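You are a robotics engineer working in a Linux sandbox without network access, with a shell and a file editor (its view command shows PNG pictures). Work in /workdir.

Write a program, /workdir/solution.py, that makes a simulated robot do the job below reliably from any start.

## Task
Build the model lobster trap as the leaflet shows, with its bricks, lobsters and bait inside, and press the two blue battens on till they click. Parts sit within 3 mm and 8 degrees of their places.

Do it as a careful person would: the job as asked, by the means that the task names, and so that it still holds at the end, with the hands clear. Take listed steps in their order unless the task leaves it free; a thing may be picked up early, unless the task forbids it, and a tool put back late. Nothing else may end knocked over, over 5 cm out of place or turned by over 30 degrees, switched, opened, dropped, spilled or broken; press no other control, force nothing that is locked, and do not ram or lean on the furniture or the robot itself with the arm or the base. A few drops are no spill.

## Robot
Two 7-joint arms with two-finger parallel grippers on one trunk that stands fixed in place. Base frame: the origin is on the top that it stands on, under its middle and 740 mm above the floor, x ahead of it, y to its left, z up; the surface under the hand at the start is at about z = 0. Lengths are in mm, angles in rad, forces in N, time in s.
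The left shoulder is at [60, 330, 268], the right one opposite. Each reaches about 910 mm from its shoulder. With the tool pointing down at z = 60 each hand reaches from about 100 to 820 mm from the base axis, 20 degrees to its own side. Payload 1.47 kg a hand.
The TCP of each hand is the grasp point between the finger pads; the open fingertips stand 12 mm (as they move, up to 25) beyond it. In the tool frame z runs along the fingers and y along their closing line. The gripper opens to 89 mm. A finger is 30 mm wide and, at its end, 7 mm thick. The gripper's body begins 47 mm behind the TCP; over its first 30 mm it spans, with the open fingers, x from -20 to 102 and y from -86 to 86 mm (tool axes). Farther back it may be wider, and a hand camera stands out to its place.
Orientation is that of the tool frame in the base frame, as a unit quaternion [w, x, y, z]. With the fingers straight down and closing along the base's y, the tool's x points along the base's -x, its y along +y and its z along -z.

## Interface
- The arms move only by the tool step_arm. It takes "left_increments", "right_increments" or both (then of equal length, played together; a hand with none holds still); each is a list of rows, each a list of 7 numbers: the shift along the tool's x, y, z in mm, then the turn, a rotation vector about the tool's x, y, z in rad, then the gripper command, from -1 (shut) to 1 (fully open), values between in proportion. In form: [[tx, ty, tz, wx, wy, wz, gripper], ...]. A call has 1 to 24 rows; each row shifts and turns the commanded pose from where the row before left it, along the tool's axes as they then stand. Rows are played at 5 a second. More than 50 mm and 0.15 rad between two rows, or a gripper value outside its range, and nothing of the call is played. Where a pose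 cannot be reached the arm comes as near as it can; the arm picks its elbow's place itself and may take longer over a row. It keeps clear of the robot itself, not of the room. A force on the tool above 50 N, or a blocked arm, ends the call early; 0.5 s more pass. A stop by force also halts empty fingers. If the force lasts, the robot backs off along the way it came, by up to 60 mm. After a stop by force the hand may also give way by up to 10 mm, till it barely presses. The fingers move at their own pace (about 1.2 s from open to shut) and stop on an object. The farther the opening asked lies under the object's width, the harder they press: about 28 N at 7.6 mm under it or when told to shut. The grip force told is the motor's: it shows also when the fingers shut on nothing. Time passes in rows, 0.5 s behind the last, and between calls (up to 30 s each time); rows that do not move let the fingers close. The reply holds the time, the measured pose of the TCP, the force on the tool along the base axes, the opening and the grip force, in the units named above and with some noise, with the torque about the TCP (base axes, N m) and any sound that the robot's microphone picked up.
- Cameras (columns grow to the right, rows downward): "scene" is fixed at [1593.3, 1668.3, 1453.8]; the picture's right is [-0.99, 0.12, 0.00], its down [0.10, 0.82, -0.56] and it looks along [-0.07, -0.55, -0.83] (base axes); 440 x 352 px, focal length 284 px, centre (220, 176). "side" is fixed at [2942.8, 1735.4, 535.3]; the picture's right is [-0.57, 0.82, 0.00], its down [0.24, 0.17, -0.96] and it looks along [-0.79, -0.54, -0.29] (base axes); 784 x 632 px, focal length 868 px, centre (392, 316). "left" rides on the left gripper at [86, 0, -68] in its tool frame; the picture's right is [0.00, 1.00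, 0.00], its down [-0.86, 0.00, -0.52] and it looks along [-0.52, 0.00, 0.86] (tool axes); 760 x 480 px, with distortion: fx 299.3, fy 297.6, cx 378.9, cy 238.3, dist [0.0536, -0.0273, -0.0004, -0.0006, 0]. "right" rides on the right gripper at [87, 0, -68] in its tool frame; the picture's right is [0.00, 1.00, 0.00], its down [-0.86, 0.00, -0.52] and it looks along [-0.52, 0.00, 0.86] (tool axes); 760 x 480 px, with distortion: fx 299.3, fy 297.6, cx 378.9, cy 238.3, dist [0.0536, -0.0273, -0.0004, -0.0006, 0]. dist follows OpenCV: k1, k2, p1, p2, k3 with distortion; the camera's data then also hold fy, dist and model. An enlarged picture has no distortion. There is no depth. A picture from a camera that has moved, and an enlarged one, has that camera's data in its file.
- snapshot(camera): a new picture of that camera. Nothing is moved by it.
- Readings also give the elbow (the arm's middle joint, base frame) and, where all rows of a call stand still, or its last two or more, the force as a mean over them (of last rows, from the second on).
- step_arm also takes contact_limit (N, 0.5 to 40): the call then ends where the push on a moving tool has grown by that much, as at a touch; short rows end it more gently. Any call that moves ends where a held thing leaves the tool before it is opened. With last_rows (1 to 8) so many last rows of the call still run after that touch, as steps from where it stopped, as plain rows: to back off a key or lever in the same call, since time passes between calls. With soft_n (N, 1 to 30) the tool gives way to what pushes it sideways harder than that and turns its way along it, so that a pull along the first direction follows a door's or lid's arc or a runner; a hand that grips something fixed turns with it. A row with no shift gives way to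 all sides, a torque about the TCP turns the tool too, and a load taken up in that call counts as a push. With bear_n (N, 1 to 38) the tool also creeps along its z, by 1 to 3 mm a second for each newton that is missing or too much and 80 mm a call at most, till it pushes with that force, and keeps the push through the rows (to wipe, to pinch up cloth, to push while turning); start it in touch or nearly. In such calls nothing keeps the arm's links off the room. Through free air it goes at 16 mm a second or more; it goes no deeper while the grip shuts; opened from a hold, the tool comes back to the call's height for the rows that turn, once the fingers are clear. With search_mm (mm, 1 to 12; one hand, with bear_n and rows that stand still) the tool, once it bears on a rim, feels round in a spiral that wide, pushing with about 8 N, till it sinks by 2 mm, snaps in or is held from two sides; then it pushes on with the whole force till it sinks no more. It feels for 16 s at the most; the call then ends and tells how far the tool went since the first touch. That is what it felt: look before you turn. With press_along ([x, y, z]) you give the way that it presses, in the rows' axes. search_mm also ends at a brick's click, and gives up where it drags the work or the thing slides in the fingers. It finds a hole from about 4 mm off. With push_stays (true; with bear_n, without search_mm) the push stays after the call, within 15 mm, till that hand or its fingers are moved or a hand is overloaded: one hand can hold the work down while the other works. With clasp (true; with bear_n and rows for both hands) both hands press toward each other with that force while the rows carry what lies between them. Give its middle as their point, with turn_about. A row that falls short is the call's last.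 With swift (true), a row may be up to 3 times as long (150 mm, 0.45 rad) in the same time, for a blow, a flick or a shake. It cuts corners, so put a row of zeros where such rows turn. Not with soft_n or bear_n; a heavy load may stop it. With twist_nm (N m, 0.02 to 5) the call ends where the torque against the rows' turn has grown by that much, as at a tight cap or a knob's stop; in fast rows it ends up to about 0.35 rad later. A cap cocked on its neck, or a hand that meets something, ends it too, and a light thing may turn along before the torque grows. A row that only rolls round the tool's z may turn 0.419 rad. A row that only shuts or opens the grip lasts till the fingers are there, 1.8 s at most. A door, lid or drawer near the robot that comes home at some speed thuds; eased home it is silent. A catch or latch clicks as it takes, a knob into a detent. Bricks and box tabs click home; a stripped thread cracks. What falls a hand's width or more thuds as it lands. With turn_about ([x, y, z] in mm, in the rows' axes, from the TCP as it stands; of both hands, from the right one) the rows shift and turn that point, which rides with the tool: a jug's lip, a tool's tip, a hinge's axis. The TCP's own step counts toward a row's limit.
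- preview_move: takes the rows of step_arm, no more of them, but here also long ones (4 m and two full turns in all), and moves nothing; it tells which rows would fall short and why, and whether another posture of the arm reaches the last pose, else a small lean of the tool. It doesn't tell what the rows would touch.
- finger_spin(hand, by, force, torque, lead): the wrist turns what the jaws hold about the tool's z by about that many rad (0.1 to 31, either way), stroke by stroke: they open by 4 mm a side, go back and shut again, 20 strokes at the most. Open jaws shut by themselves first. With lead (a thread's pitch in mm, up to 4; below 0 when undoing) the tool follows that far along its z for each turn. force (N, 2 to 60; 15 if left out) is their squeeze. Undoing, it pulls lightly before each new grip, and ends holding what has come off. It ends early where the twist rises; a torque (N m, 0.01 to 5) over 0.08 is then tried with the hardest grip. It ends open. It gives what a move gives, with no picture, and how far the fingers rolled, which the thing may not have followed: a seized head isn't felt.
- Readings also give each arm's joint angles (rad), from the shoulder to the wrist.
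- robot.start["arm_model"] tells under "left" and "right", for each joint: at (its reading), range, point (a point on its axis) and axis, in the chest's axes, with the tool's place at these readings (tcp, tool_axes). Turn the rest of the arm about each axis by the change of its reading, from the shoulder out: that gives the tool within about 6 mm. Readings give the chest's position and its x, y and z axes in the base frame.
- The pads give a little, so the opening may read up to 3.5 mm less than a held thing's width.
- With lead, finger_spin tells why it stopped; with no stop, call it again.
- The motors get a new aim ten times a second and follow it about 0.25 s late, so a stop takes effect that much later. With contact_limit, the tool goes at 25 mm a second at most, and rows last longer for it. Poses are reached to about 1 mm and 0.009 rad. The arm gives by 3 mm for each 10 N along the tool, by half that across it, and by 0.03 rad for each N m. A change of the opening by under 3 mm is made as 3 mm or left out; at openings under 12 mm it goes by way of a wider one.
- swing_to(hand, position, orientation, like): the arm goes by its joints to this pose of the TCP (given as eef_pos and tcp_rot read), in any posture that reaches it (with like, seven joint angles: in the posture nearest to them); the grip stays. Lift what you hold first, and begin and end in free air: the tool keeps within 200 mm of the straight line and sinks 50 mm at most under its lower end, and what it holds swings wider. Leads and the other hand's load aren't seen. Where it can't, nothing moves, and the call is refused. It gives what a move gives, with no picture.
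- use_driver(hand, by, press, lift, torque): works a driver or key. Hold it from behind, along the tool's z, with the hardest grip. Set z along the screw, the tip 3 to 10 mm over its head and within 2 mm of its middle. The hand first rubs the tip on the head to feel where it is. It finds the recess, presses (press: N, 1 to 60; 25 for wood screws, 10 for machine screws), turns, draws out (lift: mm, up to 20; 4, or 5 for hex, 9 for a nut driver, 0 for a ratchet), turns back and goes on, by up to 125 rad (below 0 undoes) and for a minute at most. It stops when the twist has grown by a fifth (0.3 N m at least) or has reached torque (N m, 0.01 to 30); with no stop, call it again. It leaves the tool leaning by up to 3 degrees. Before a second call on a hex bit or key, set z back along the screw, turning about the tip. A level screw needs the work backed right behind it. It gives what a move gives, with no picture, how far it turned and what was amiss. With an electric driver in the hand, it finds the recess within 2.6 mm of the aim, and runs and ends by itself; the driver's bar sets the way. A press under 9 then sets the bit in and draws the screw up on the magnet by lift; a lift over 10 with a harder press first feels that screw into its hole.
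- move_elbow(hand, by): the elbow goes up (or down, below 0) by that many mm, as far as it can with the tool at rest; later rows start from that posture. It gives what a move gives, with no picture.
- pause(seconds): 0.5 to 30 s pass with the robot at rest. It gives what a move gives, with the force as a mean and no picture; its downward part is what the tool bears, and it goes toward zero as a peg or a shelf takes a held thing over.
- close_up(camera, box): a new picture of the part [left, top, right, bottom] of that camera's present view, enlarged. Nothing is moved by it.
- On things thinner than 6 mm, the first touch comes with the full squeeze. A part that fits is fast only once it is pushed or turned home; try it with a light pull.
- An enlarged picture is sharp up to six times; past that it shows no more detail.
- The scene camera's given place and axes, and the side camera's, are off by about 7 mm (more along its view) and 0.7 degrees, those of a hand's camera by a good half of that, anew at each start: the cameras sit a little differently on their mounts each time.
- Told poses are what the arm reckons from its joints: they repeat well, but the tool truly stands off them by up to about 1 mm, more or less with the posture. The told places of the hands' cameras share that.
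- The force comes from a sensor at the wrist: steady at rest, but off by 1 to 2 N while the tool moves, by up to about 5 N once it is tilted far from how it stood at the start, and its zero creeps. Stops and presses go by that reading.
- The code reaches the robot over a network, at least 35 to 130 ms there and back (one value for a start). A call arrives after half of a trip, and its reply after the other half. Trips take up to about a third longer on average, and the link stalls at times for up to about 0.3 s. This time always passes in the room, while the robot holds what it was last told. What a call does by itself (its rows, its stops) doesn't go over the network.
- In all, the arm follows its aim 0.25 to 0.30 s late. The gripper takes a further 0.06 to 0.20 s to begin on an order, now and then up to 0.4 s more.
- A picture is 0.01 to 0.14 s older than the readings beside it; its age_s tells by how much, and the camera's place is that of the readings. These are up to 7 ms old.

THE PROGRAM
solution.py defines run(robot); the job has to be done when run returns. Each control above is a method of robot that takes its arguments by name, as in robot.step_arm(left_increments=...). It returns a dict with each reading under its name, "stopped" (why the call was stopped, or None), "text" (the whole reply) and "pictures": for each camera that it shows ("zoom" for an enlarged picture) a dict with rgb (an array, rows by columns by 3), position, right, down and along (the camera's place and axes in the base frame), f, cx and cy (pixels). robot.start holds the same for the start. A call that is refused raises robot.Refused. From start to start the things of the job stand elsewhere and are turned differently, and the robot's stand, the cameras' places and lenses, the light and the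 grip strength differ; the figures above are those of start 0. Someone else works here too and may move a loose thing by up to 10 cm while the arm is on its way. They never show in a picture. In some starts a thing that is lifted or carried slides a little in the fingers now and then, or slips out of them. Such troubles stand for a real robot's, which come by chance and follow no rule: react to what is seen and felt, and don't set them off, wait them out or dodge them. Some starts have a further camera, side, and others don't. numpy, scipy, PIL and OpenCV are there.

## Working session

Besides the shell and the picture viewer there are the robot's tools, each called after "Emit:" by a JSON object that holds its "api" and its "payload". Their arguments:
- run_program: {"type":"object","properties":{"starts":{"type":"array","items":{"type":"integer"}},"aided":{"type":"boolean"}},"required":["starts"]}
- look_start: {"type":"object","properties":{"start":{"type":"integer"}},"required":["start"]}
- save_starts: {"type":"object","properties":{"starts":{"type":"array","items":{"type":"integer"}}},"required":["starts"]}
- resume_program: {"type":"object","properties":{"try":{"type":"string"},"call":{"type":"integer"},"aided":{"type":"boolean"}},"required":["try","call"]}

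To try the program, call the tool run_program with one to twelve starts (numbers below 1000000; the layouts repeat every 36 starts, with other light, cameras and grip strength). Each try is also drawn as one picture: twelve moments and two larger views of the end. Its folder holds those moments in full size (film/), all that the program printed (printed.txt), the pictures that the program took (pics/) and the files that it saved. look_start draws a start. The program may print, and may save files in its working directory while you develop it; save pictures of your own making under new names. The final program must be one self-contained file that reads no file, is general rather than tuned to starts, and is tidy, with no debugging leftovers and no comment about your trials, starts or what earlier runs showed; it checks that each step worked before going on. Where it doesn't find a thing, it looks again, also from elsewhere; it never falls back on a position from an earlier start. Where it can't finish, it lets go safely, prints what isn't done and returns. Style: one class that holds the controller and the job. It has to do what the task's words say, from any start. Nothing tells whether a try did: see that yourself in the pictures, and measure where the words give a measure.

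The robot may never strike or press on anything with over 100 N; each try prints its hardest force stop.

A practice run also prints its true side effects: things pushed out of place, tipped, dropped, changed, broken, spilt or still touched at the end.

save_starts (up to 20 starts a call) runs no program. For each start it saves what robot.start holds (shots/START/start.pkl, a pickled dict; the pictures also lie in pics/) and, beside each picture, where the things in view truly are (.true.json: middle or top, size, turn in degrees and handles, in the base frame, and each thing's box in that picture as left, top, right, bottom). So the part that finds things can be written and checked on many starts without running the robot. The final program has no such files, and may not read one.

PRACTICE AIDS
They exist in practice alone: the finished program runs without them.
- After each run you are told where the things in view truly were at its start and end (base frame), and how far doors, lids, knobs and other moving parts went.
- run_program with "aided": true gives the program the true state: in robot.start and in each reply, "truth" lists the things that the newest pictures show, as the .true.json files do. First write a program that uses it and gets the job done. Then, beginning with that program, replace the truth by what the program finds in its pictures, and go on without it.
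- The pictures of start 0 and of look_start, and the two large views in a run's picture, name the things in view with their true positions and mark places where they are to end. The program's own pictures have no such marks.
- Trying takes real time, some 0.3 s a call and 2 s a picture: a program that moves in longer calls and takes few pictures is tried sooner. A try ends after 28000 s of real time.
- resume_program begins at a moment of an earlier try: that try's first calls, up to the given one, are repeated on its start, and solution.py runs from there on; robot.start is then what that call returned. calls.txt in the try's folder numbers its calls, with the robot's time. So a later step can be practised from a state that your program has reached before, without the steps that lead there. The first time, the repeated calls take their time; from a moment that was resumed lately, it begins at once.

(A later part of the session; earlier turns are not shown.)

```bash
cd /workdir && cat src/a_geom.py src/b_parts.py
```

```text
from contextlib import suppress
from functools import lru_cache
from itertools import islice, product
from types import SimpleNamespace as Record

import cv2
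import numpy as np
from scipy.optimize import least_squares
from scipy.spatial import ConvexHull
from scipy.spatial.transform import Rotation

X, Y, Z = np.eye(3)
WOOD = ("wood",)


# ---------------------------------------------------------------- rigid poses (4 x 4, mm)

def turn(vector):
    return cv2.Rodrigues(np.asarray(vector, float))[0]


def turn_vector(matrix):
    return Rotation.from_matrix(matrix).as_rotvec()


def pose(position=(0, 0, 0), axes=None, yaw=0.0):
    result = np.eye(4)
    result[:3, :3] = turn(Z * yaw) @ (np.eye(3) if axes is None else axes)
    result[:3, 3] = position
    return result


def invert(p):
    return pose(-p[:3, :3].T @ p[:3, 3], p[:3, :3].T)


def shifted(p, by):
    return pose(p[:3, 3] + by, p[:3, :3])


def apply(p, points):
    return np.asarray(points, float) @ p[:3, :3].T + p[:3, 3]


def twisted(p, twist):
    """The pose moved by a shift and a turn, both in its own axes."""
    return p @ pose(twist[:3], turn(twist[3:]))


def twist_between(a, b):
    step = invert(a) @ b
    return np.r_[step[:3, 3], turn_vector(step[:3, :3])]


def upright(axes):
    """The nearest true rotation."""
    left, _, right = np.linalg.svd(np.asarray(axes, float))
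    return left @ right


def unit(v):
    return v / np.maximum(np.linalg.norm(v, axis=-1, keepdims=True), 1e-9)


# ---------------------------------------------------------------- shapes made of convex solids

def solid(corners, spacing=2.5):
    """A convex solid with points along its edges.

    An edge point is a row: place, tangent, the two face normals, whether the edge is sharp (smooth ones show only
    as outlines) and how far it lies sunk under its face.
    """
    hull = ConvexHull(corners)
    normals = hull.equations[:, :3]
    rows = []
    for i, (face, neighbours) in enumerate(zip(hull.simplices, hull.neighbors)):
        for k, j in enumerate(neighbours):
            bend = normals[i] @ normals[j]
            if j > i and bend < 0.9999:
                a, b = hull.points[np.delete(face, k)]
                length = np.linalg.norm(b - a)
                count = max(1, int(round(length / spacing)))
                rows += [np.r_[a + (b - a) * (n + 0.5) / count, (b - a) / length, normals[i], normals[j],
                               bend < 0.75, 0] for n in range(count)]
    planes = hull.equations[np.unique(hull.equations.round(4), axis=0, return_index=True)[1]]
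    return Record(corners=hull.points[hull.vertices], planes=planes, edges=np.array(rows))


def box(x, y, z, spacing=2.5):
    return solid([(a, b, c) for a in x for b in y for c in z], spacing)


def circle(radius, count):
    angles = np.arange(count) * 2 * np.pi / count
    return radius * np.c_[np.cos(angles), np.sin(angles), np.zeros(count)]


def lathe(x, y, profile, count=20):
    return solid(np.vstack([circle(radius, count) + (x, y, z) for radius, z in profile]))


def ring(x, y, z, radius, facing=1, sunk=1.0):
    """Edge points of a hole's rim, which lies sunk under the face at z."""
    out = circle(1.0, 16)
    normal = np.tile(Z * facing, (16, 1))
    return np.c_[out * radius + (x, y, z - facing * sunk), np.cross(Z, out), normal, normal, np.ones(16),
                 np.full(16, sunk)]


def blob(middle, radii, yaw=0.0):
    """An ellipsoid with a flat top and bottom."""
    corners = np.vstack([circle(np.sqrt(1 - h * h), 12) + (0, 0, h / 0.85) for h in (-0.85, -0.45, 0, 0.45, 0.85)])
    return solid(apply(pose(middle, yaw=yaw), corners * radii), 2.0)


def shape(solids, rings=(), colours=WOOD):
    corners = np.vstack([s.corners for s in solids])
    size = np.ptp(corners, axis=0)
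    inner = [s.corners.mean(0) + (s.corners - s.corners.mean(0)) * share for s in solids for share in (0.3, 0.6)]
    return Record(solids=solids, corners=corners, edges=np.vstack([s.edges for s in solids] + list(rings)),
                  colours=colours, hue=colours[:1], inner=thinned(np.vstack(inner), 150), middle=corners.min(0) + size / 2,
                  radius=np.linalg.norm(size) / 2)


def joined(bodies):
    """One shape from several, given as (shape, pose)."""
    def moved(rows, where):
        return np.c_[apply(where, rows[:, :3]), (rows[:, 3:12].reshape(-1, 3) @ where[:3, :3].T).reshape(-1, 9),
                     rows[:, 12:]]

    solids = [Record(corners=apply(where, s.corners), planes=s.planes @ invert(where), edges=np.zeros((0, 14)))
              for form, where in bodies for s in form.solids]
    return shape(solids, [moved(form.edges, where) for form, where in bodies])


def thinned(rows, most):
    return rows if len(rows) <= most else rows[np.linspace(0, len(rows) - 1, most).astype(int)]


def surface(solids, spacing):
    """Points spread over the faces of solids."""
    points = []
    for part in solids:
        for a, b, c in part.corners[ConvexHull(part.corners).simplices]:
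            count = int(max(np.linalg.norm(u - v) for u, v in ((a, b), (b, c), (c, a))) / spacing) + 1
            i, j = np.triu_indices(count + 1)
            points.append(a + np.outer(i / count, b - a) + np.outer(1 - j / count, c - a))
    points = np.vstack([part.corners for part in solids] + points)
    return points[np.unique(np.floor(points / spacing), axis=0, return_index=True)[1]]


def depth_in(solids, points):
    """How far each point lies inside the solids (below 0: outside)."""
    return -np.min([(points @ part.planes[:, :3].T + part.planes[:, 3]).max(1) for part in solids], axis=0)


def span(middle, width):
    return middle - width / 2, middle + width / 2


# ---------------------------------------------------------------- height maps

def relief(bodies, middle, half, step, growth):
    """The height of the table and of bodies (shape, pose) round a point; the bodies are widened by growth."""
    corner, count = np.asarray(middle[:2], float) - half, int(2 * half / step) + 1
    heights = np.zeros((count, count))
    for form, where in bodies:
        for part in form.solids:
            corners = apply(where, part.corners)
            low = np.clip(np.ceil((corners[:, :2].min(0) - growth - corner) / step), 0, count).astype(int)
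            high = np.clip(np.floor((corners[:, :2].max(0) + growth - corner) / step) + 1, 0, count).astype(int)
            if (high > low).all():
                normals = part.planes[:, :3] @ where[:3, :3].T
                level = normals @ where[:3, 3] - part.planes[:, 3] + growth * np.hypot(normals[:, 0], normals[:, 1])
                x, y = (corner[k] + step * np.arange(low[k], high[k]) for k in (0, 1))
                rise = np.where(np.abs(normals[:, 2]) < 1e-5, 1e-5, normals[:, 2])
                z = (level - x[:, None, None] * normals[:, 0] - y[:, None] * normals[:, 1]) / rise
                top = np.minimum(z[..., rise > 0].min(2), corners[:, 2].max())
                patch = heights[low[0]:high[0], low[1]:high[1]]
                patch[:] = np.maximum(patch, np.where(top >= z[..., rise < 0].max(2), top, 0))
    return Record(corner=corner, step=step, heights=heights)


def headroom(ground, points):
    """The least height of each set of points above a height map."""
    cells = np.clip(np.rint((points[..., :2] - ground.corner) / ground.step).astype(int), 0, len(ground.heights) - 1)
    return (points[..., 2] - ground.heights[cells[..., 0], cells[..., 1]]).min(-1)


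# ---------------------------------------------------------------- the kit (each part's origin lies where it is seated)

SIDES = (-1, 1)
PEGS = (-54, -18, 18, 54)
TRAY_TOP = 18


def floor_shape():
    solids = [box((-129, 129), span(35.5 * n, 31), (0, 5)) for n in range(-2, 3)]
    solids += [box(span(x, 24), (-y, y), (5, 20)) for x, y in ((-115, 90), (0, 72), (115, 90))]
    for x, y, outer, inner, top in ((-57.4, 53, (67.3, 35.6), (57.6, 25.4), 11), (56, 36, (39.8, 22), (27, 9.3), 15)):
        for middle in (-y, y):
            for s in SIDES:
                solids += [box(span(x, outer[0]), (middle + s * inner[1] / 2, middle + s * outer[1] / 2), (5, top)),
                           box((x + s * inner[0] / 2, x + s * outer[0] / 2), span(middle, outer[1]), (5, top))]
    holes = [(x, s * y) for s in SIDES for x, y in ((-115, 80), (-115, 58), (0, 58), (115, 58), (115, 80))]
    return shape(solids + [lathe(-57.5, 0, [(2, 5), (2, 44), (1, 46)], 8)], [ring(x, y, 20, 3.8) for x, y in holes])


def posts(apart, thickness, height):
    return [part for x in (-apart, apart) for part in (box(span(x, 14), span(0, thickness), (0, height)),
                                                       lathe(x, 0, [(2.2, -12), (3.5, -9.5), (3.5, 0)], 12))]


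def frame_shape(rails, pegs, rings):
    return shape(posts(58, 16, 68) + [box((-68, 68), (-8, 8), (68, 82))] + [box((-51, 51), (-2, 2), z) for z in rails]
                 + [lathe(x, 0, [(2.5, 82), (2.5, 96), (1.5, 98)], 12) for x in pegs], rings)


def bevelled(length, width, height, bevel=0.28):
    """A block whose outline is a little smaller than its faces, since its edges are rounded."""
    return box(span(0, length - 2 * bevel), span(0, width - 2 * bevel), (bevel, height - bevel))


def strip_shape(length, width, height, holes, radius, colours):
    rings = [ring(x, 0, z, radius, facing, 0.7) for x in holes for z, facing in ((height, 1), (0, -1))]
    return shape([bevelled(length, width, height)], rings, colours)


def lobster_shape():
    solids = [blob((3.1, 0, 7.8), (17, 10.6, 6.9)), blob((-16.3, 0, 6.1), (6.3, 9.4, 6.4)),
              blob((-22.3, 0, 5.3), (6.3, 8.8, 5.5)), blob((-28.3, 0, 4.5), (6.3, 8.2, 4.7)),
              blob((-35.3, 0, 2.4), (5.6, 11.2, 2.6)), box((-12, 12), (-3.9, 3.9), (-9, 2))]
    for s in SIDES:
        solids += [blob((17, s * 11.4, 3.8), (8, 2.6, 2.8), s * 0.75), blob((30.4, s * 15.8, 4.8), (11, 6, 4.6), s * -0.22)]
    return shape(solids, colours=("lobster", "brick"))


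def buoy_shape():
    profiles = ([(2, -10), (3, -8), (3, 0)], [(7, 0), (7, 12.3)], [(3, 69.5), (3, 80)],
                [(11.8, 12.3), (15, 18), (15, 42), (12.3, 54.5), (4.5, 69.5)])
    return shape([lathe(0, 0, profile) for profile in profiles], colours=("buoy", "paper", "wood"))


def leaflet_shape():
    sheet = solid([(x - back, y, z) for x, z in ((0, 0), (-152, 270)) for y in (-210, 210) for back in (0, 3)], 6)
    return shape([sheet, box((-193, 0), (-210, 210), (0, 2), 6)], colours=("paper",))


def half_turns(form, axes):
    """The moves that map a shape onto itself: none, and half turns about axes through its middle."""
    return [pose()] + [pose(form.middle) @ pose(axes=turn(axis * np.pi)) @ pose(-form.middle) for axis in axes]


def lying(form, turns, supports=(0, TRAY_TOP)):
    """The poses of a shape that is turned so and lies on the table or a tray."""
    return [pose(Z * (z - (form.corners @ turn(vector)[2]).min()), turn(vector)) for vector in turns for z in supports]


def grip(axis, width, face, slides, target=None):
    """A way to pinch a part: the closing axis, the width there, the box that the pinched faces span, the shifts of
    the fingers that may be tried, and the point that they are best centred on."""
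    ticks = [np.linspace(low, high, int((high - low) / 1.5) + 1) for low, high in face]
    points = np.stack(np.meshgrid(*ticks), -1).reshape(-1, 3)
    return Record(axis=axis, width=width, points=points, slides=slides, target=points.mean(0) if target is None else target)


def kind(name, form, seats=(), flips=(), usual=(), rests=(), grips=(), entry=0.0, round_=False):
    """A sort of thing: its seats in the trap, the axes of its like turns, how it usually lies, the turns in which it
    can be laid on the table, its grips, and the height over its seat at which it starts to engage."""
    return Record(name=name, shape=form, seats=list(seats), flips=half_turns(form, flips), usual=list(usual),
                  rests=lying(form, rests, [0]), grips=grips, entry=entry, round=round_)


def make_kinds():
    level, side, end = Z * 0, X * np.pi / 2, Y * np.pi / 2
    slotted, across, middle = [pose(Z * TRAY_TOP)], np.pi / 2, (0, 0)
    near, far = (0, -5, 5, -10, 10), (0, -8, 8, -16, 16, -28, 28, -42, 42)
    tray = shape([box((-164.5, 164.5), (-134.5, 134.5), (0, TRAY_TOP), 5)], colours=("tray",))
    tray.inner = thinned(tray.edges[:, :3], 60) * (0.95, 0.94, 0) + Z * (TRAY_TOP - 2)
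    bead = shape([lathe(0, 0, [(8, 0), (12, 4), (12, 20), (6, 28)], 24)],
                 [ring(0, 0, 28, 2.7, 1, 0.7), ring(0, 0, 0, 2.7, -1, 0.7)], ("bead", "brick"))
    brick = shape([bevelled(56, 24, 18)], colours=("brick", "lobster"))
    panel = shape(posts(115, 11, 80) + [box((-108, 108), (-2.5, 2.5), (z, z + 16)) for z in (4, 34, 64)])
    end_frame, net_frame = frame_shape([(6, 22), (37, 53)], PEGS, []), frame_shape([(0, 4)], [], [ring(0, 0, 82, 3.3)])
    lath = strip_shape(256, 18, 8, (-115, 115), 3.05, WOOD)
    batten = strip_shape(136, 16, 10, PEGS, 2.8, ("batten",))
    lobster, buoy = lobster_shape(), buoy_shape()
    bar = grip(Y, 16, ((-64, 64), middle, (68, 82)), far)

    def edgewise(low, high, length=50, thickness=4):
        return grip(Z, high - low, ((-length, length), span(0, thickness), ((low + high) / 2,) * 2), far)

    return {sort.name: sort for sort in (
        kind("floor", floor_shape(), usual=[pose()]),
        kind("leaflet", leaflet_shape(), usual=[pose()]),
        kind("tray", tray, flips=[Z], usual=[pose()]),
        kind("bead", bead, [pose((-57.5, 0, 5))], [], lying(bead, [level]), [level, end],
             [grip(Y, 24, ((-3, 3), middle, (4, 20)), near)], 41, True),
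        kind("lobster", lobster, [pose((56, s * 36, 15)) for s in SIDES], [], slotted, [level],
             [grip(Y, 21, ((-18, 6), middle, (3, 12)), (0, -2, 2), np.array([-8, 0, 7.5]))], 9),
        kind("brick", brick, [pose((-57.4, s * 53, 5)) for s in SIDES], [X, Y, Z], lying(brick, [level, side]), [level],
             [grip(Y, 24, ((-28, 28), middle, (0, 18)), far[:7]), grip(X, 56, (middle, (-12, 12), (0, 18)), near),
              grip(Z, 18, ((-28, 28), (-12, 12), (9, 9)), far[:7])], 6),
        kind("side panel", panel, [pose((0, s * 80, 20)) for s in SIDES], [Z], slotted, [side],
             [grip(Y, 5, ((-64, 64), middle, (64, 80)), far)] + [edgewise(z, z + 16, 64, 5) for z in (4, 34, 64)], 12),
        kind("end frame", end_frame, [pose((s * 115, 0, 20), yaw=across) for s in SIDES], [Z], slotted, [side],
             [bar, edgewise(6, 22), edgewise(37, 53)], 12),
        kind("net frame", net_frame, [pose((0, 0, 20), yaw=across)], [Z], slotted, [side],
             [bar, edgewise(0, 4), edgewise(68, 82), edgewise(0, 82)], 12),
        kind("lath", lath, [pose((0, y, 102)) for y in PEGS], [X, Y, Z], [pose(Z * 26)], [level],
             [grip(Y, 18, ((-64, 64), middle, (0, 8)), far), edgewise(0, 8, 64, 18)], 16),
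        kind("buoy", buoy, [pose((0, 0, 102))], [], slotted + lying(buoy, [end]), [end],
             [grip(Y, 30, ((-3, 3), middle, (18, 42)), near)], 10, True),
        kind("batten", batten, [pose((s * 115, 0, 112), yaw=across) for s in SIDES], [X, Y, Z], lying(batten, [level]), [level],
             [grip(Y, 16, ((-64, 64), middle, (0, 10)), far), edgewise(0, 10, 64, 16)], 7))}


KINDS = make_kinds()
PARTS = ("bead", "lobster", "brick", "side panel", "end frame", "net frame", "lath", "buoy", "batten")  # the leaflet's order
```

```bash
cd /workdir && cat src/c_arm.py
```

```text
# ---------------------------------------------------------------- the gripper (tool axes) and the arm

OPEN = 88.8
CAMERA = pose((86.5, 0, -68), turn(Y * -0.544) @ turn(Z * np.pi / 2))


def tip_depth(gap):
    """How far the fingertips stand beyond the TCP."""
    return np.sqrt(55 ** 2 - (gap / 2 - 9) ** 2) - 30


@lru_cache(maxsize=64)
def finger_solids(gap, opened):
    """The two fingers, with the room they sweep between two openings."""
    inner, outer, low, high = gap / 2, opened / 2, tip_depth(gap), tip_depth(opened)
    solids = []
    for side in (-1, 1):
        outline = [(x, side * y, z) for y in (inner, outer + 7.5)
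                   for x, z in ((-16, high - 45), (16, high - 45), (-16, low - 2.5), (16, low - 2.5), (-13.5, low),
                                (13.5, low))]
        solids += [solid(outline), box((-9, 9), (side * (inner + 7), side * (outer + 14.5)), (high - 45, low - 7.5))]
    return solids


@lru_cache(maxsize=64)
def body_solids(gap):
    half, tip = gap / 2, tip_depth(gap)
    knuckle = min(half + 47, 86)
    solids = [solid([(a * x, b * y, z) for a in (-1, 1) for b in (-1, 1) for x, y, z in ((23, 50, -44), (39, 47, -150))]),
              box((-56, -28), (-20, 20), (-120, -78)), lathe(0, 0, [(42, -185), (42, -150)], 10)]
    for side in (-1, 1):
        solids.append(solid([(x, side * y, z) for x in (-7, 7) for y, z in (
            (half + 14, tip - 38), (knuckle, tip - 64), (knuckle, tip - 82), (45, -90), (half + 8, tip - 50))]))
        solids.append(solid([(x, side * y, z) for x in (-15, 15) for y, z in (
            (half + 2, tip - 44), (half + 19, tip - 39), (half + 22, tip - 52), (32, -58), (9, -50))]))
    return solids


CAMERA_SOLIDS = [solid(apply(CAMERA, box((-14, 14), (-13, 13), (-26, 0)).corners) - X * 7),
                 solid([(x, y, z + dz) for x, z in ((78, -88), (33, -120)) for y in (-6, 6) for dz in (-6, 6)])]
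CAMERA_SHAPE = shape(CAMERA_SOLIDS)


@lru_cache(maxsize=64)
def hand_shape(gap):
    return shape(finger_solids(gap, gap) + body_solids(gap))


@lru_cache(maxsize=64)
def hand_points(gap, opened):
    """Points on the fingers, and points on the rest of the hand."""
    return surface(finger_solids(gap, opened), 3.0), surface(body_solids(opened) + CAMERA_SOLIDS, 9.0)


def arm_of(model, chest):
    """An arm's joints in the base frame, at the readings of its model."""
    return Record(at=np.array(model["at"]), range=np.array(model["range"]), points=apply(chest, model["point"]),
                  axes=unit(np.array(model["axis"]) @ chest[:3, :3].T),
                  tool=chest @ pose(model["tcp"], upright(np.transpose(model["tool_axes"]))))


def arm_state(arm, joints):
    """Tool poses, points on the joints and their axes, for rows of joint angles."""
    moved = np.tile(np.eye(4), (len(joints), 1, 1))
    steps = Rotation.from_rotvec(((joints - arm.at)[..., None] * arm.axes).reshape(-1, 3)).as_matrix()
    steps = steps.reshape(-1, 7, 3, 3)
    points, axes = np.zeros((2, len(joints), 7, 3))
    for k in range(7):
        points[:, k] = moved[:, :3, :3] @ arm.points[k] + moved[:, :3, 3]
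        axes[:, k] = moved[:, :3, :3] @ arm.axes[k]
        moved[:, :3, :3] = moved[:, :3, :3] @ steps[:, k]
        moved[:, :3, 3] = points[:, k] - moved[:, :3, :3] @ arm.points[k]
    return moved @ arm.tool, points, axes


def leeway(arm, joints):
    """How far (rad) rows of joint angles are from the stops and from a stretched elbow."""
    return np.min([(joints - arm.range[:, 0]).min(-1), (arm.range[:, 1] - joints).min(-1), joints[..., 3] - 0.5], axis=0)


def postures(arm, targets):
    """Joint angles with the elbow on top for tool poses, and their leeway (below 0 where out of reach)."""
    offset = targets[:, :3, 3] - 150 * targets[:, :3, 2] - arm.points[1]
    joints = np.tile([0, 0.2, 0, 1.7, 0, 1.3, 0], (len(targets), 1))
    joints[:, 0] = np.arctan2(offset[:, 1], offset[:, 0]) * arm.axes[0, 2]
    free = [0, 1, 3, 4, 5]
    for _ in range(16):
        tools, points, axes = arm_state(arm, joints)
        along = tools[:, None, :3, 2]
        miss = np.c_[(targets - tools)[:, :3, 3] / 300, (targets - tools)[:, :3, 2]]
        slope = np.concatenate([np.cross(axes, tools[:, None, :3, 3] - points) / 300, np.cross(axes, along)], 2)[:, free]
        step = np.linalg.solve(slope @ slope.transpose(0, 2, 1) + 2e-3 * np.eye(5), slope @ miss[..., None])[..., 0]
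        joints[:, free] += step / np.maximum(1, np.abs(step).max(1, keepdims=True) / 0.35)
    tools, _, axes = arm_state(arm, joints)
    joints[:, 6] = np.arctan2((np.cross(tools[:, :3, 0], targets[:, :3, 0]) * axes[:, 6]).sum(1),
                              (tools[:, :3, 0] * targets[:, :3, 0]).sum(1))
    return joints, np.where(np.abs(miss).max(1) < 0.005, leeway(arm, joints), -1)


def follow(arm, joints, path):
    """The joint angles along a path when the joints move as little as they can; None if the arm can't follow."""
    result = []
    for target in path:
        for _ in range(3):
            (tool,), (points,), (axes,) = arm_state(arm, joints[None])
            miss = np.r_[(target - tool)[:3, 3] / 300, turn_vector(target[:3, :3] @ tool[:3, :3].T)]
            slope = np.c_[np.cross(axes, tool[:3, 3] - points) / 300, axes]
            joints = joints + slope @ np.linalg.solve(slope.T @ slope + 2e-4 * np.eye(6), miss)
        if np.abs(miss).max() > 0.01:
            return None
        result.append(joints)
    return np.array(result)


HAND_BALLS = np.array([(0, 0, -165, 55), (0, 0, -105, 62), (0, 45, -62, 45), (0, -45, -62, 45), (87, 0, -80, 26),
                       (55, 0, -105, 20), (0, 28, -10, 38), (0, -28, -10, 38)], float)
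COLUMN_BALLS = np.array([(60, 330 * side, z, 60) for side in (-1, 1) for z in range(20, 290, 40)], float)


def moved_balls(tools, balls):
    """Balls (x, y, z, radius) that ride with a tool, for rows of its poses."""
    return np.array([np.c_[apply(tool, balls[:, :3]), balls[:, 3]] for tool in tools])


def link_balls(arm, joints):
    """Balls that cover the links from the shoulder to the wrist, for rows of joint angles.
    The shoulder, the upper arm and the forearm each have a part that bulges toward the other arm."""
    _, points, axes = arm_state(arm, joints)
    shoulder, upper, elbow, wrist, flange = (points[:, k] for k in (1, 2, 3, 4, 6))
    lower = wrist + 0.8 * axes[:, 4] * ((elbow - wrist) * axes[:, 4]).sum(1, keepdims=True)
    inward, up, back = -np.sign(arm.points[0, 1]) * axes, unit(upper - shoulder), unit(lower - wrist)
    bulge, cuff = shoulder + 48 * inward[:, 1] + 16 * np.cross(axes[:, 1], up), wrist + 50 * inward[:, 5]
    links = ((shoulder, shoulder + 58 * inward[:, 1], 1, 56), (bulge + 15 * up, bulge + 110 * up, 3, 48),
             (shoulder, upper, 5, 64), (upper, elbow, 1, 72), (elbow, lower, 2, 65), (lower, wrist, 5, 62),
             (cuff + 140 * back, cuff, 2, 48), (wrist, flange, 2, 58))
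    return np.stack([np.c_[a + (b - a) * (n + 1) / count, np.full(len(a), radius)]
                     for a, b, count, radius in links for n in range(count)], 1)


def ball_gap(first, second):
    """The least distance between each row of balls and one set of balls."""
    apart = np.linalg.norm(first[..., None, :3] - second[:, :3], axis=-1)
    return (apart - first[..., None, 3] - second[:, 3]).min((-1, -2))


def glide(start, end, step, winding=0):
    """Poses from start to end in even rows; winding adds whole turns to the roll about the tool's z."""
    axis = np.cross(start[:3, 2], end[:3, 2])
    tilt = unit(axis) * np.arctan2(np.linalg.norm(axis), start[:3, 2] @ end[:3, 2])
    rest = (turn(tilt) @ start[:3, :3]).T @ end[:3, :3]
    roll = np.arctan2(rest[1, 0], rest[0, 0]) + 2 * np.pi * winding
    way = end[:3, 3] - start[:3, 3]
    count = int(np.ceil(max(np.linalg.norm(way) / step, np.hypot(np.linalg.norm(tilt), roll) / 0.14, 1)))
    return [pose(start[:3, 3] + way * t, turn(tilt * t) @ start[:3, :3] @ turn(Z * roll * t))
            for t in np.arange(1, count + 1) / count]


def looking(point, distance, heading, elevation, raised=0.0):
    """The tool pose whose camera sees a point from that way, while it looks more steeply by the angle raised."""
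    def ray(slope):
        return np.array([np.cos(heading) * np.cos(slope), np.sin(heading) * np.cos(slope), -np.sin(slope)])

    along, right = ray(elevation + raised), np.array([-np.sin(heading), np.cos(heading), 0])
    return pose(point - distance * ray(elevation), np.c_[right, np.cross(along, right), along]) @ invert(CAMERA)
```

```bash
cd /workdir && sed -n 1,300p src/d_sight.py
```

```text
# ---------------------------------------------------------------- pictures

# the hue (degrees) and saturation of each colour at its palest and at its deepest, and the spread round them
COLOURS = {"wood": (35, 0.35, 33, 0.88, 0.05), "lobster": (1, 0.45, 8, 0.93, 0.045), "brick": (11, 0.55, 18, 0.88, 0.035),
           "bead": (19, 0.62, 26, 0.93, 0.035), "buoy": (45, 0.55, 48, 0.95, 0.045), "batten": (210, 0.55, 210, 0.9, 0.07),
           "tray": (140, 0.22, 145, 0.4, 0.07), "table": (210, 0.22, 210, 0.35, 0.07), "paper": (0, 0, 50, 0.1, 0.06)}
TABLE_CHROMA = (-0.18, 0.16)  # log(red / green), log(blue / green)


def view_of(picture, blockers):
    """An undistorted picture with its camera; blockers are bodies (shape, pose, growth) that may stand in the way."""
    told = pose(picture["position"], upright(np.transpose([picture[axis] for axis in ("right", "down", "along")])))
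    smooth = cv2.GaussianBlur(picture["rgb"].astype(np.float32), (0, 0), 0.9)
    return Record(smooth=smooth, told=told, pose=told, f=picture["f"], blockers=blockers, maps={}, cast=np.zeros(2),
                  centre=np.array([picture["cx"], picture["cy"]]) - 0.5)


def edge_field(smooth):
    """The strength of edges times the cosine and the sine of twice their normal's direction."""
    root = np.sqrt(smooth + 20)
    gx, gy = (cv2.Sobel(root, cv2.CV_32F, *order, scale=0.125) for order in ((1, 0), (0, 1)))
    cosine, sine = (gx * gx - gy * gy) @ np.ones(3, np.float32), (gx * gy) @ np.full(3, 2, np.float32)
    return cv2.merge([cosine, sine]) / (np.hypot(cosine, sine) + 0.12)[..., None]


def edge_map(view, level):
    """The view's edge field, blurred and shrunk by two to the power of level."""
    if level not in view.maps:
        view.maps[level] = cv2.pyrDown(edge_map(view, level - 1)) if level else edge_field(view.smooth)
    return view.maps[level]


def colour_cast(views):
    """By how much a camera shifts the chroma, judged from the table's."""
    pixels = np.log(np.vstack([view.smooth[::8, ::8].reshape(-1, 3) for view in views]) + 6)
    pixels, cast = pixels[:, ::2] - pixels[:, 1:2] - TABLE_CHROMA, np.zeros(2)
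    for _ in range(25):
        weights = np.exp(-0.5 * np.minimum(((pixels - cast) ** 2).sum(1) / 0.06 ** 2, 60))
        cast = weights @ pixels / weights.sum()
    return np.clip(cast, -0.2, 0.2)


@lru_cache(maxsize=None)
def colour_table(colours):
    """How likely (0 to 255) each hue and saturation is to be one of the colours."""
    def shade(hue, saturation):
        return saturation * np.exp(1j * np.radians(hue))

    shades, likely = shade(np.arange(361)[:, None, None], np.linspace(0, 1, 101)[:, None]), {}
    for name, (*ends, spread) in COLOURS.items():
        distance = np.abs(shades - np.linspace(shade(*ends[:2]), shade(*ends[2:]), 30)).min(2)
        likely[name] = np.exp(-0.5 * (distance / spread) ** 2)
    return np.uint8(255 * sum(map(likely.get, colours)) / (sum(likely.values()) + 0.003))


def colour_map(view, colours):
    """How likely (0 to 255) each pixel is to have one of the colours."""
    if colours not in view.maps:
        balanced = (view.smooth + 6) * np.exp(-np.insert(view.cast, 1, 0), dtype=np.float32)
        hue, saturation, _ = cv2.split(cv2.cvtColor(balanced, cv2.COLOR_RGB2HSV))
        view.maps[colours] = colour_table(colours)[np.int32(hue + 0.5), np.int32(100 * saturation + 0.5)]
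    return view.maps[colours]


def sample(image, pixels):
    return cv2.remap(image, np.asarray(pixels, np.float32), None, cv2.INTER_LINEAR, borderMode=cv2.BORDER_REPLICATE)


def project(view, points):
    """Pixels and depths of points in the base frame."""
    local = (points - view.pose[:3, 3]) @ view.pose[:3, :3]
    depth = np.maximum(local[..., 2], 1.0)
    return local[..., :2] / depth[..., None] * view.f + view.centre, depth


def in_picture(view, points):
    pixels, depth = project(view, points)
    return ((pixels > 5) & (pixels < np.array(view.smooth.shape[1::-1]) - 6)).all(-1) & (depth > 20)


def hidden(eye, points, bodies):
    """Which points lie behind or inside one of the bodies, given as (shape, pose, growth)."""
    def passing(start, rays, middle, reach):
        nearest = np.clip(rays @ (middle - start) / (rays * rays).sum(1), 0, 1)
        return ((start - middle + rays * nearest[:, None]) ** 2).sum(1) < reach ** 2

    result = np.zeros(len(points), bool)
    for form, where, growth in bodies:
        start, rays = apply(invert(where), eye), (points - eye) @ where[:3, :3]
        index = np.flatnonzero(~result & passing(start, rays, form.middle, form.radius + 2 * abs(growth)))
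        for part in form.solids if len(index) else ():
            height = part.planes[:, :3] @ start + part.planes[:, 3] - growth
            slope = part.planes[:, :3] @ rays[index].T
            cut = -height[:, None] / np.where(np.abs(slope) < 1e-9, 1e-9, slope)
            enter, leave = np.where(slope <= -1e-9, cut, 0).max(0), np.where(slope <= -1e-9, 1, cut).min(0)
            result[index] |= np.maximum(enter, 0) < np.minimum(leave, 1)
    return result


def facing_edges(form, eye):
    """The edge points of a shape that would show from a place in its own frame."""
    towards = eye - form.edges[:, :3]
    first, second = ((towards * form.edges[:, k:k + 3]).sum(1) > 0 for k in (6, 9))
    return np.flatnonzero(np.where(form.edges[:, 12] > 0, first | second, first ^ second))


def mouths(edges):
    """Edge points, with the rims of holes raised to their faces."""
    return edges[:, :3] + edges[:, 6:9] * edges[:, 13:]


def visible_edges(view, form, where, others, most):
    """Indices of the edge points that the view shows, up to about the number given."""
    eye = view.pose[:3, 3]
    index = facing_edges(form, apply(invert(where), eye))
    index = thinned(index[in_picture(view, apply(where, form.edges[index, :3]))], 2 * most)
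    bodies = [(form, where, -0.25)] + others + view.blockers
    return index[~hidden(eye, apply(where, mouths(form.edges[index])), bodies)]


def visible_inner(view, form, where, others):
    """The points inside a shape at which the view should show its colour."""
    points = apply(where, form.inner)
    return form.inner[in_picture(view, points) & ~hidden(view.pose[:3, 3], points, others + view.blockers)]


def pixel_slopes(view, where, local):
    """The pixels of a body's points, their depths, and how the pixels move with a twist of the body."""
    pixels, depth = project(view, apply(where, local))
    lens = np.concatenate([np.tile(np.eye(2) * view.f, (len(local), 1, 1)), (view.centre - pixels)[..., None]], 2)
    by_shift = lens / depth[:, None, None] @ view.pose[:3, :3].T @ where[:3, :3]
    return pixels, depth, np.concatenate([by_shift, np.cross(local[:, None], by_shift)], 2)


def edge_normals(slopes, edges):
    return unit((slopes[..., :3] @ edges[:, 3:6, None])[:, ::-1, 0]) * (-1, 1)


def doubled(normals):
    return np.c_[normals[:, 0] ** 2 - normals[:, 1] ** 2, 2 * normals[:, 0] * normals[:, 1]].astype(np.float32)


# ---------------------------------------------------------------- fitting shapes to pictures

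def evened(slopes):
    """Weights that favour the few edge points which alone pin down some way of moving."""
    lever = (slopes @ np.linalg.inv(slopes.T @ slopes + np.diag([3.0] * 3 + [3e3] * 3)) * slopes).sum(1)
    return 0.5 + 0.5 * lever / max(lever.mean(), 1e-9)


def pose_scores(form, where, twists, views, others, blur):
    """How well edges and colour agree with the views for each twist of a pose; blur is in mm."""
    edge, tint, edge_count, tint_count = 0, 0, 30, 10
    twists = twists.astype(np.float32)
    for view in views:
        edges = form.edges[visible_edges(view, form, where, others, 700 // (len(views) + 1))]
        if len(edges):
            pixels, depth, slopes = pixel_slopes(view, where, edges[:, :3])
            normals = edge_normals(slopes, edges)
            weights = evened((normals[:, None] @ slopes)[:, 0] * depth[:, None] / view.f)
            level = int(np.clip(np.rint(np.log2(blur * view.f / np.median(depth))), 0, 5))
            moved = (twists @ slopes.reshape(-1, 6).T.astype(np.float32) + pixels.ravel()) / 2 ** level
            field = sample(edge_map(view, level), moved.reshape(len(twists), -1, 2))
            edge = edge + field.reshape(len(twists), -1) @ (doubled(normals) * weights[:, None]).ravel()
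            edge_count += len(edges)
        inner = thinned(visible_inner(view, form, where, others), 60)
        if len(inner):
            pixels, _, slopes = pixel_slopes(view, where, inner)
            moved = (twists @ slopes.reshape(-1, 6).T + pixels.ravel()).reshape(len(twists), -1, 2)
            tint = tint + sample(colour_map(view, form.colours), moved).sum(1) / 255
            tint_count += len(inner)
    return np.zeros(len(twists)) + edge / edge_count + 0.4 * tint / tint_count


def search_pose(form, start, views, others, sigma):
    """The best pose found by ever narrower random draws; sigma maps normal draws to twists of the start."""
    rng = np.random.default_rng(0)
    extent = np.linalg.norm(sigma[:3]) + 0.5 * form.radius * np.linalg.norm(sigma[3:])
    rounds = int(np.clip(np.log(max(extent, 0.1) / 0.5) / np.log(1.7), 1, 8))
    where, parents, offset = start, np.zeros((1, 6)), np.zeros(6)
    for stage in range(rounds):
        scale = 1.3 / 1.7 ** stage
        count = 900 if stage == 0 else 400
        draws = np.vstack([parents, parents[np.arange(count) % len(parents)] + scale * rng.normal(size=(count, 6))])
        scores = pose_scores(form, where, (draws - offset) @ sigma.T, views, others, 0.1 * extent * scale)
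        parents = draws[np.argsort(0.003 * (draws ** 2).sum(1) - scores)[:max(3, 14 - 3 * stage)]]
        where, offset = twisted(where, sigma @ (parents[0] - offset)), parents[0]
    return where


def nearest_edges(view, colours, pixels, normals, spread):
    """For each edge point, the offset in pixels to the likeliest edge in the picture, and that edge's merit."""
    reach = int(np.clip(2.5 * np.median(spread), 3, 40))
    steps = np.arange(-reach - 2, reach + 3)
    across = pixels[:, None] + normals[:, None] * steps[None, :, None]
    along = normals[:, None, ::-1] * (-1, 1)
    colour = sum(sample(view.smooth, across + along * k) for k in (-1.5, 0, 1.5)) / 3
    change = np.linalg.norm(colour[:, 2:] - colour[:, :-2], axis=2)
    strength = change / (2 * np.sqrt(colour.mean((1, 2))[:, None] + 20))
    left, middle, right = strength[:, :-2], strength[:, 1:-1], strength[:, 2:]
    tint = sample(colour_map(view, colours), across) / 255
    merit = np.where((middle >= left) & (middle > right) & (middle > 0.25), middle / (middle + 0.8), 0)
    merit = merit * (0.15 + 0.85 * np.maximum(tint[:, :-4], tint[:, 4:]))
    offset = steps[2:-2] + 0.5 * (right - left) / np.maximum(2 * middle - left - right, 1e-6)
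    best = (merit * np.exp(-0.5 * np.minimum((offset / spread[:, None]) ** 2, 50))).argmax(1)
    rows = np.arange(len(best))
    return np.where(merit[rows, best] > 0, offset[rows, best], 0), merit[rows, best]


def edge_equations(view, form, where, index, spread_mm):
    """Misses (mm) of a shape's edges in a view, their weights, and their slopes for a twist of the shape."""
    edges = form.edges[index]
    pixels, depth, slopes = pixel_slopes(view, where, edges[:, :3])
    normals, scale = edge_normals(slopes, edges), view.f / depth
    spread = np.maximum(spread_mm * scale, 0.8)
    offset, merit = nearest_edges(view, form.colours, pixels, normals, spread)
    weight = merit / (1 + (offset / spread) ** 2) ** 2 / (0.3 ** 2 + (0.6 / scale) ** 2)
    return Record(miss=offset / scale, weight=weight, slope=(normals[:, None] @ slopes)[:, 0] / scale[:, None],
                  found=np.minimum(merit / 0.4, 1) * (np.abs(offset) < np.maximum(0.6 * scale, 1.1)))


def fit_pose(form, start, views, others, sigma):
    """Moves a shape onto its edges in the views, from a start whose doubt is sigma (as in search_pose).

    Gives the pose, the share of visible edges found, their number, the share of its colour, and the weight of
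    the evidence for twists of the pose.
    """
    where, evidence, found = search_pose(form, start, views, others, sigma), np.zeros((6, 6)), np.zeros(0)
    trust = np.linalg.inv(sigma @ sigma.T + np.diag([1e-6] * 3 + [1e-10] * 3))
    for stage, spread in enumerate((1.0, 0.8, 0.6, 0.5, 0.4, 0.35)):
        if stage % 3 == 0:
            indices = [visible_edges(view, form, where, others, 1600 // (len(views) + 1)) for view in views]
        sets = [edge_equations(view, form, where, index, spread) for view, index in zip(views, indices) if len(index)]
        if sets:
            evidence = sum((e.slope.T * e.weight) @ e.slope for e in sets) / 6
            pull = trust @ twist_between(where, start) + sum((e.slope.T * e.weight) @ e.miss for e in sets) / 6
            where = twisted(where, np.linalg.solve(trust + evidence, pull))
            found = np.concatenate([e.found * evened(e.slope) for e in sets])
    inner = [(view, apply(where, visible_inner(view, form, where, others))) for view in views]
    tint = [value for view, points in inner if len(points)
            for value in sample(colour_map(view, form.colours), project(view, points)[0][None])[0]]
    return Record(pose=where, share=found.sum() / (len(found) + 5), count=len(found),
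                  tint=np.mean(tint) / 255 if tint else 0.0, evidence=evidence)


def insight(form, where, eye, bodies):
    """The weight of the evidence for twists of a shape's pose that a picture from a place would give."""
    local = apply(invert(where), eye)
    edges = form.edges[thinned(facing_edges(form, local), 80)]
    edges = edges[~hidden(eye, apply(where, mouths(edges)), bodies)]
    normals = unit(np.cross(edges[:, 3:6], edges[:, :3] - local))
    slopes = np.c_[normals, np.cross(edges[:, :3], normals)]
    return slopes.T @ slopes / (1 + np.linalg.norm(local) / 200) ** 2


def doubt(where, shift, rise, spin, tilt, about=None):
    """The sigma of a pose that is unsure sideways, in height, about the vertical and in tilt, round a point of it."""
    back = where[:3, :3].T
    sigma = np.zeros((6, 6))
    sigma[:3, :3], sigma[3:, 3:] = back * (shift, shift, rise), back * (tilt, tilt, spin)
    if about is not None:
        sigma[:3, 3:] = np.cross(about, sigma[3:, 3:].T).T
    return sigma


# ---------------------------------------------------------------- finding shapes on the table

CELL = 2.5


def free_pixels(view):
    """1 where no blocker stands before the camera."""
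    height, width = view.smooth.shape[:2]
    if "free" not in view.maps:
        pixels = np.dstack(np.meshgrid(np.arange(4, width, 8), np.arange(4, height, 8)))
        rays = np.c_[(pixels.reshape(-1, 2) - view.centre) / view.f, np.ones(pixels.size // 2)]
        free = ~hidden(view.pose[:3, 3], apply(view.pose, 300 * rays), view.blockers).reshape(pixels.shape[:2])
        view.maps["free"] = cv2.erode(free.astype(np.float32), None)
    return cv2.resize(view.maps["free"], (width, height))


def plan_view(views, area, z, colours):
    """Edge field and colour share of the level plane at z as the views agree on it, over the box round an area
    (a convex outline); columns run along x."""
    (x0, y0), (x1, y1) = area.min(0), area.max(0)
    size = int((x1 - x0) / CELL), int((y1 - y0) / CELL)
    total, weights = 0, 0.3
    for view in views:
        lens = np.array([[view.f, 0, view.centre[0]], [0, view.f, view.centre[1]], [0, 0, 1]])
        plane = lens @ invert(view.pose)[:3] @ np.array([[CELL, 0, x0], [0, CELL, y0], [0, 0, z], [0, 0, 1]])
        step = view.f * CELL / max(view.pose[2, 3] - z, 50)
        stack = cv2.merge([view.smooth, colour_map(view, colours) / np.float32(255)])
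        stack, free = (cv2.warpPerspective(image, plane, size, flags=cv2.INTER_LINEAR | cv2.WARP_INVERSE_MAP)
                       for image in (cv2.blur(stack, (int(step) | 1,) * 2), free_pixels(view)))
        ahead = plane[2, 0] * np.arange(size[0]) + plane[2, 1] * np.arange(size[1])[:, None] + plane[2, 2] > 50
        weight = cv2.erode(free * ahead, None)[..., None]
        total = total + weight * np.dstack([edge_field(np.ascontiguousarray(stack[..., :3])), stack[..., 3] - 0.5])
        weights = weights + weight
```

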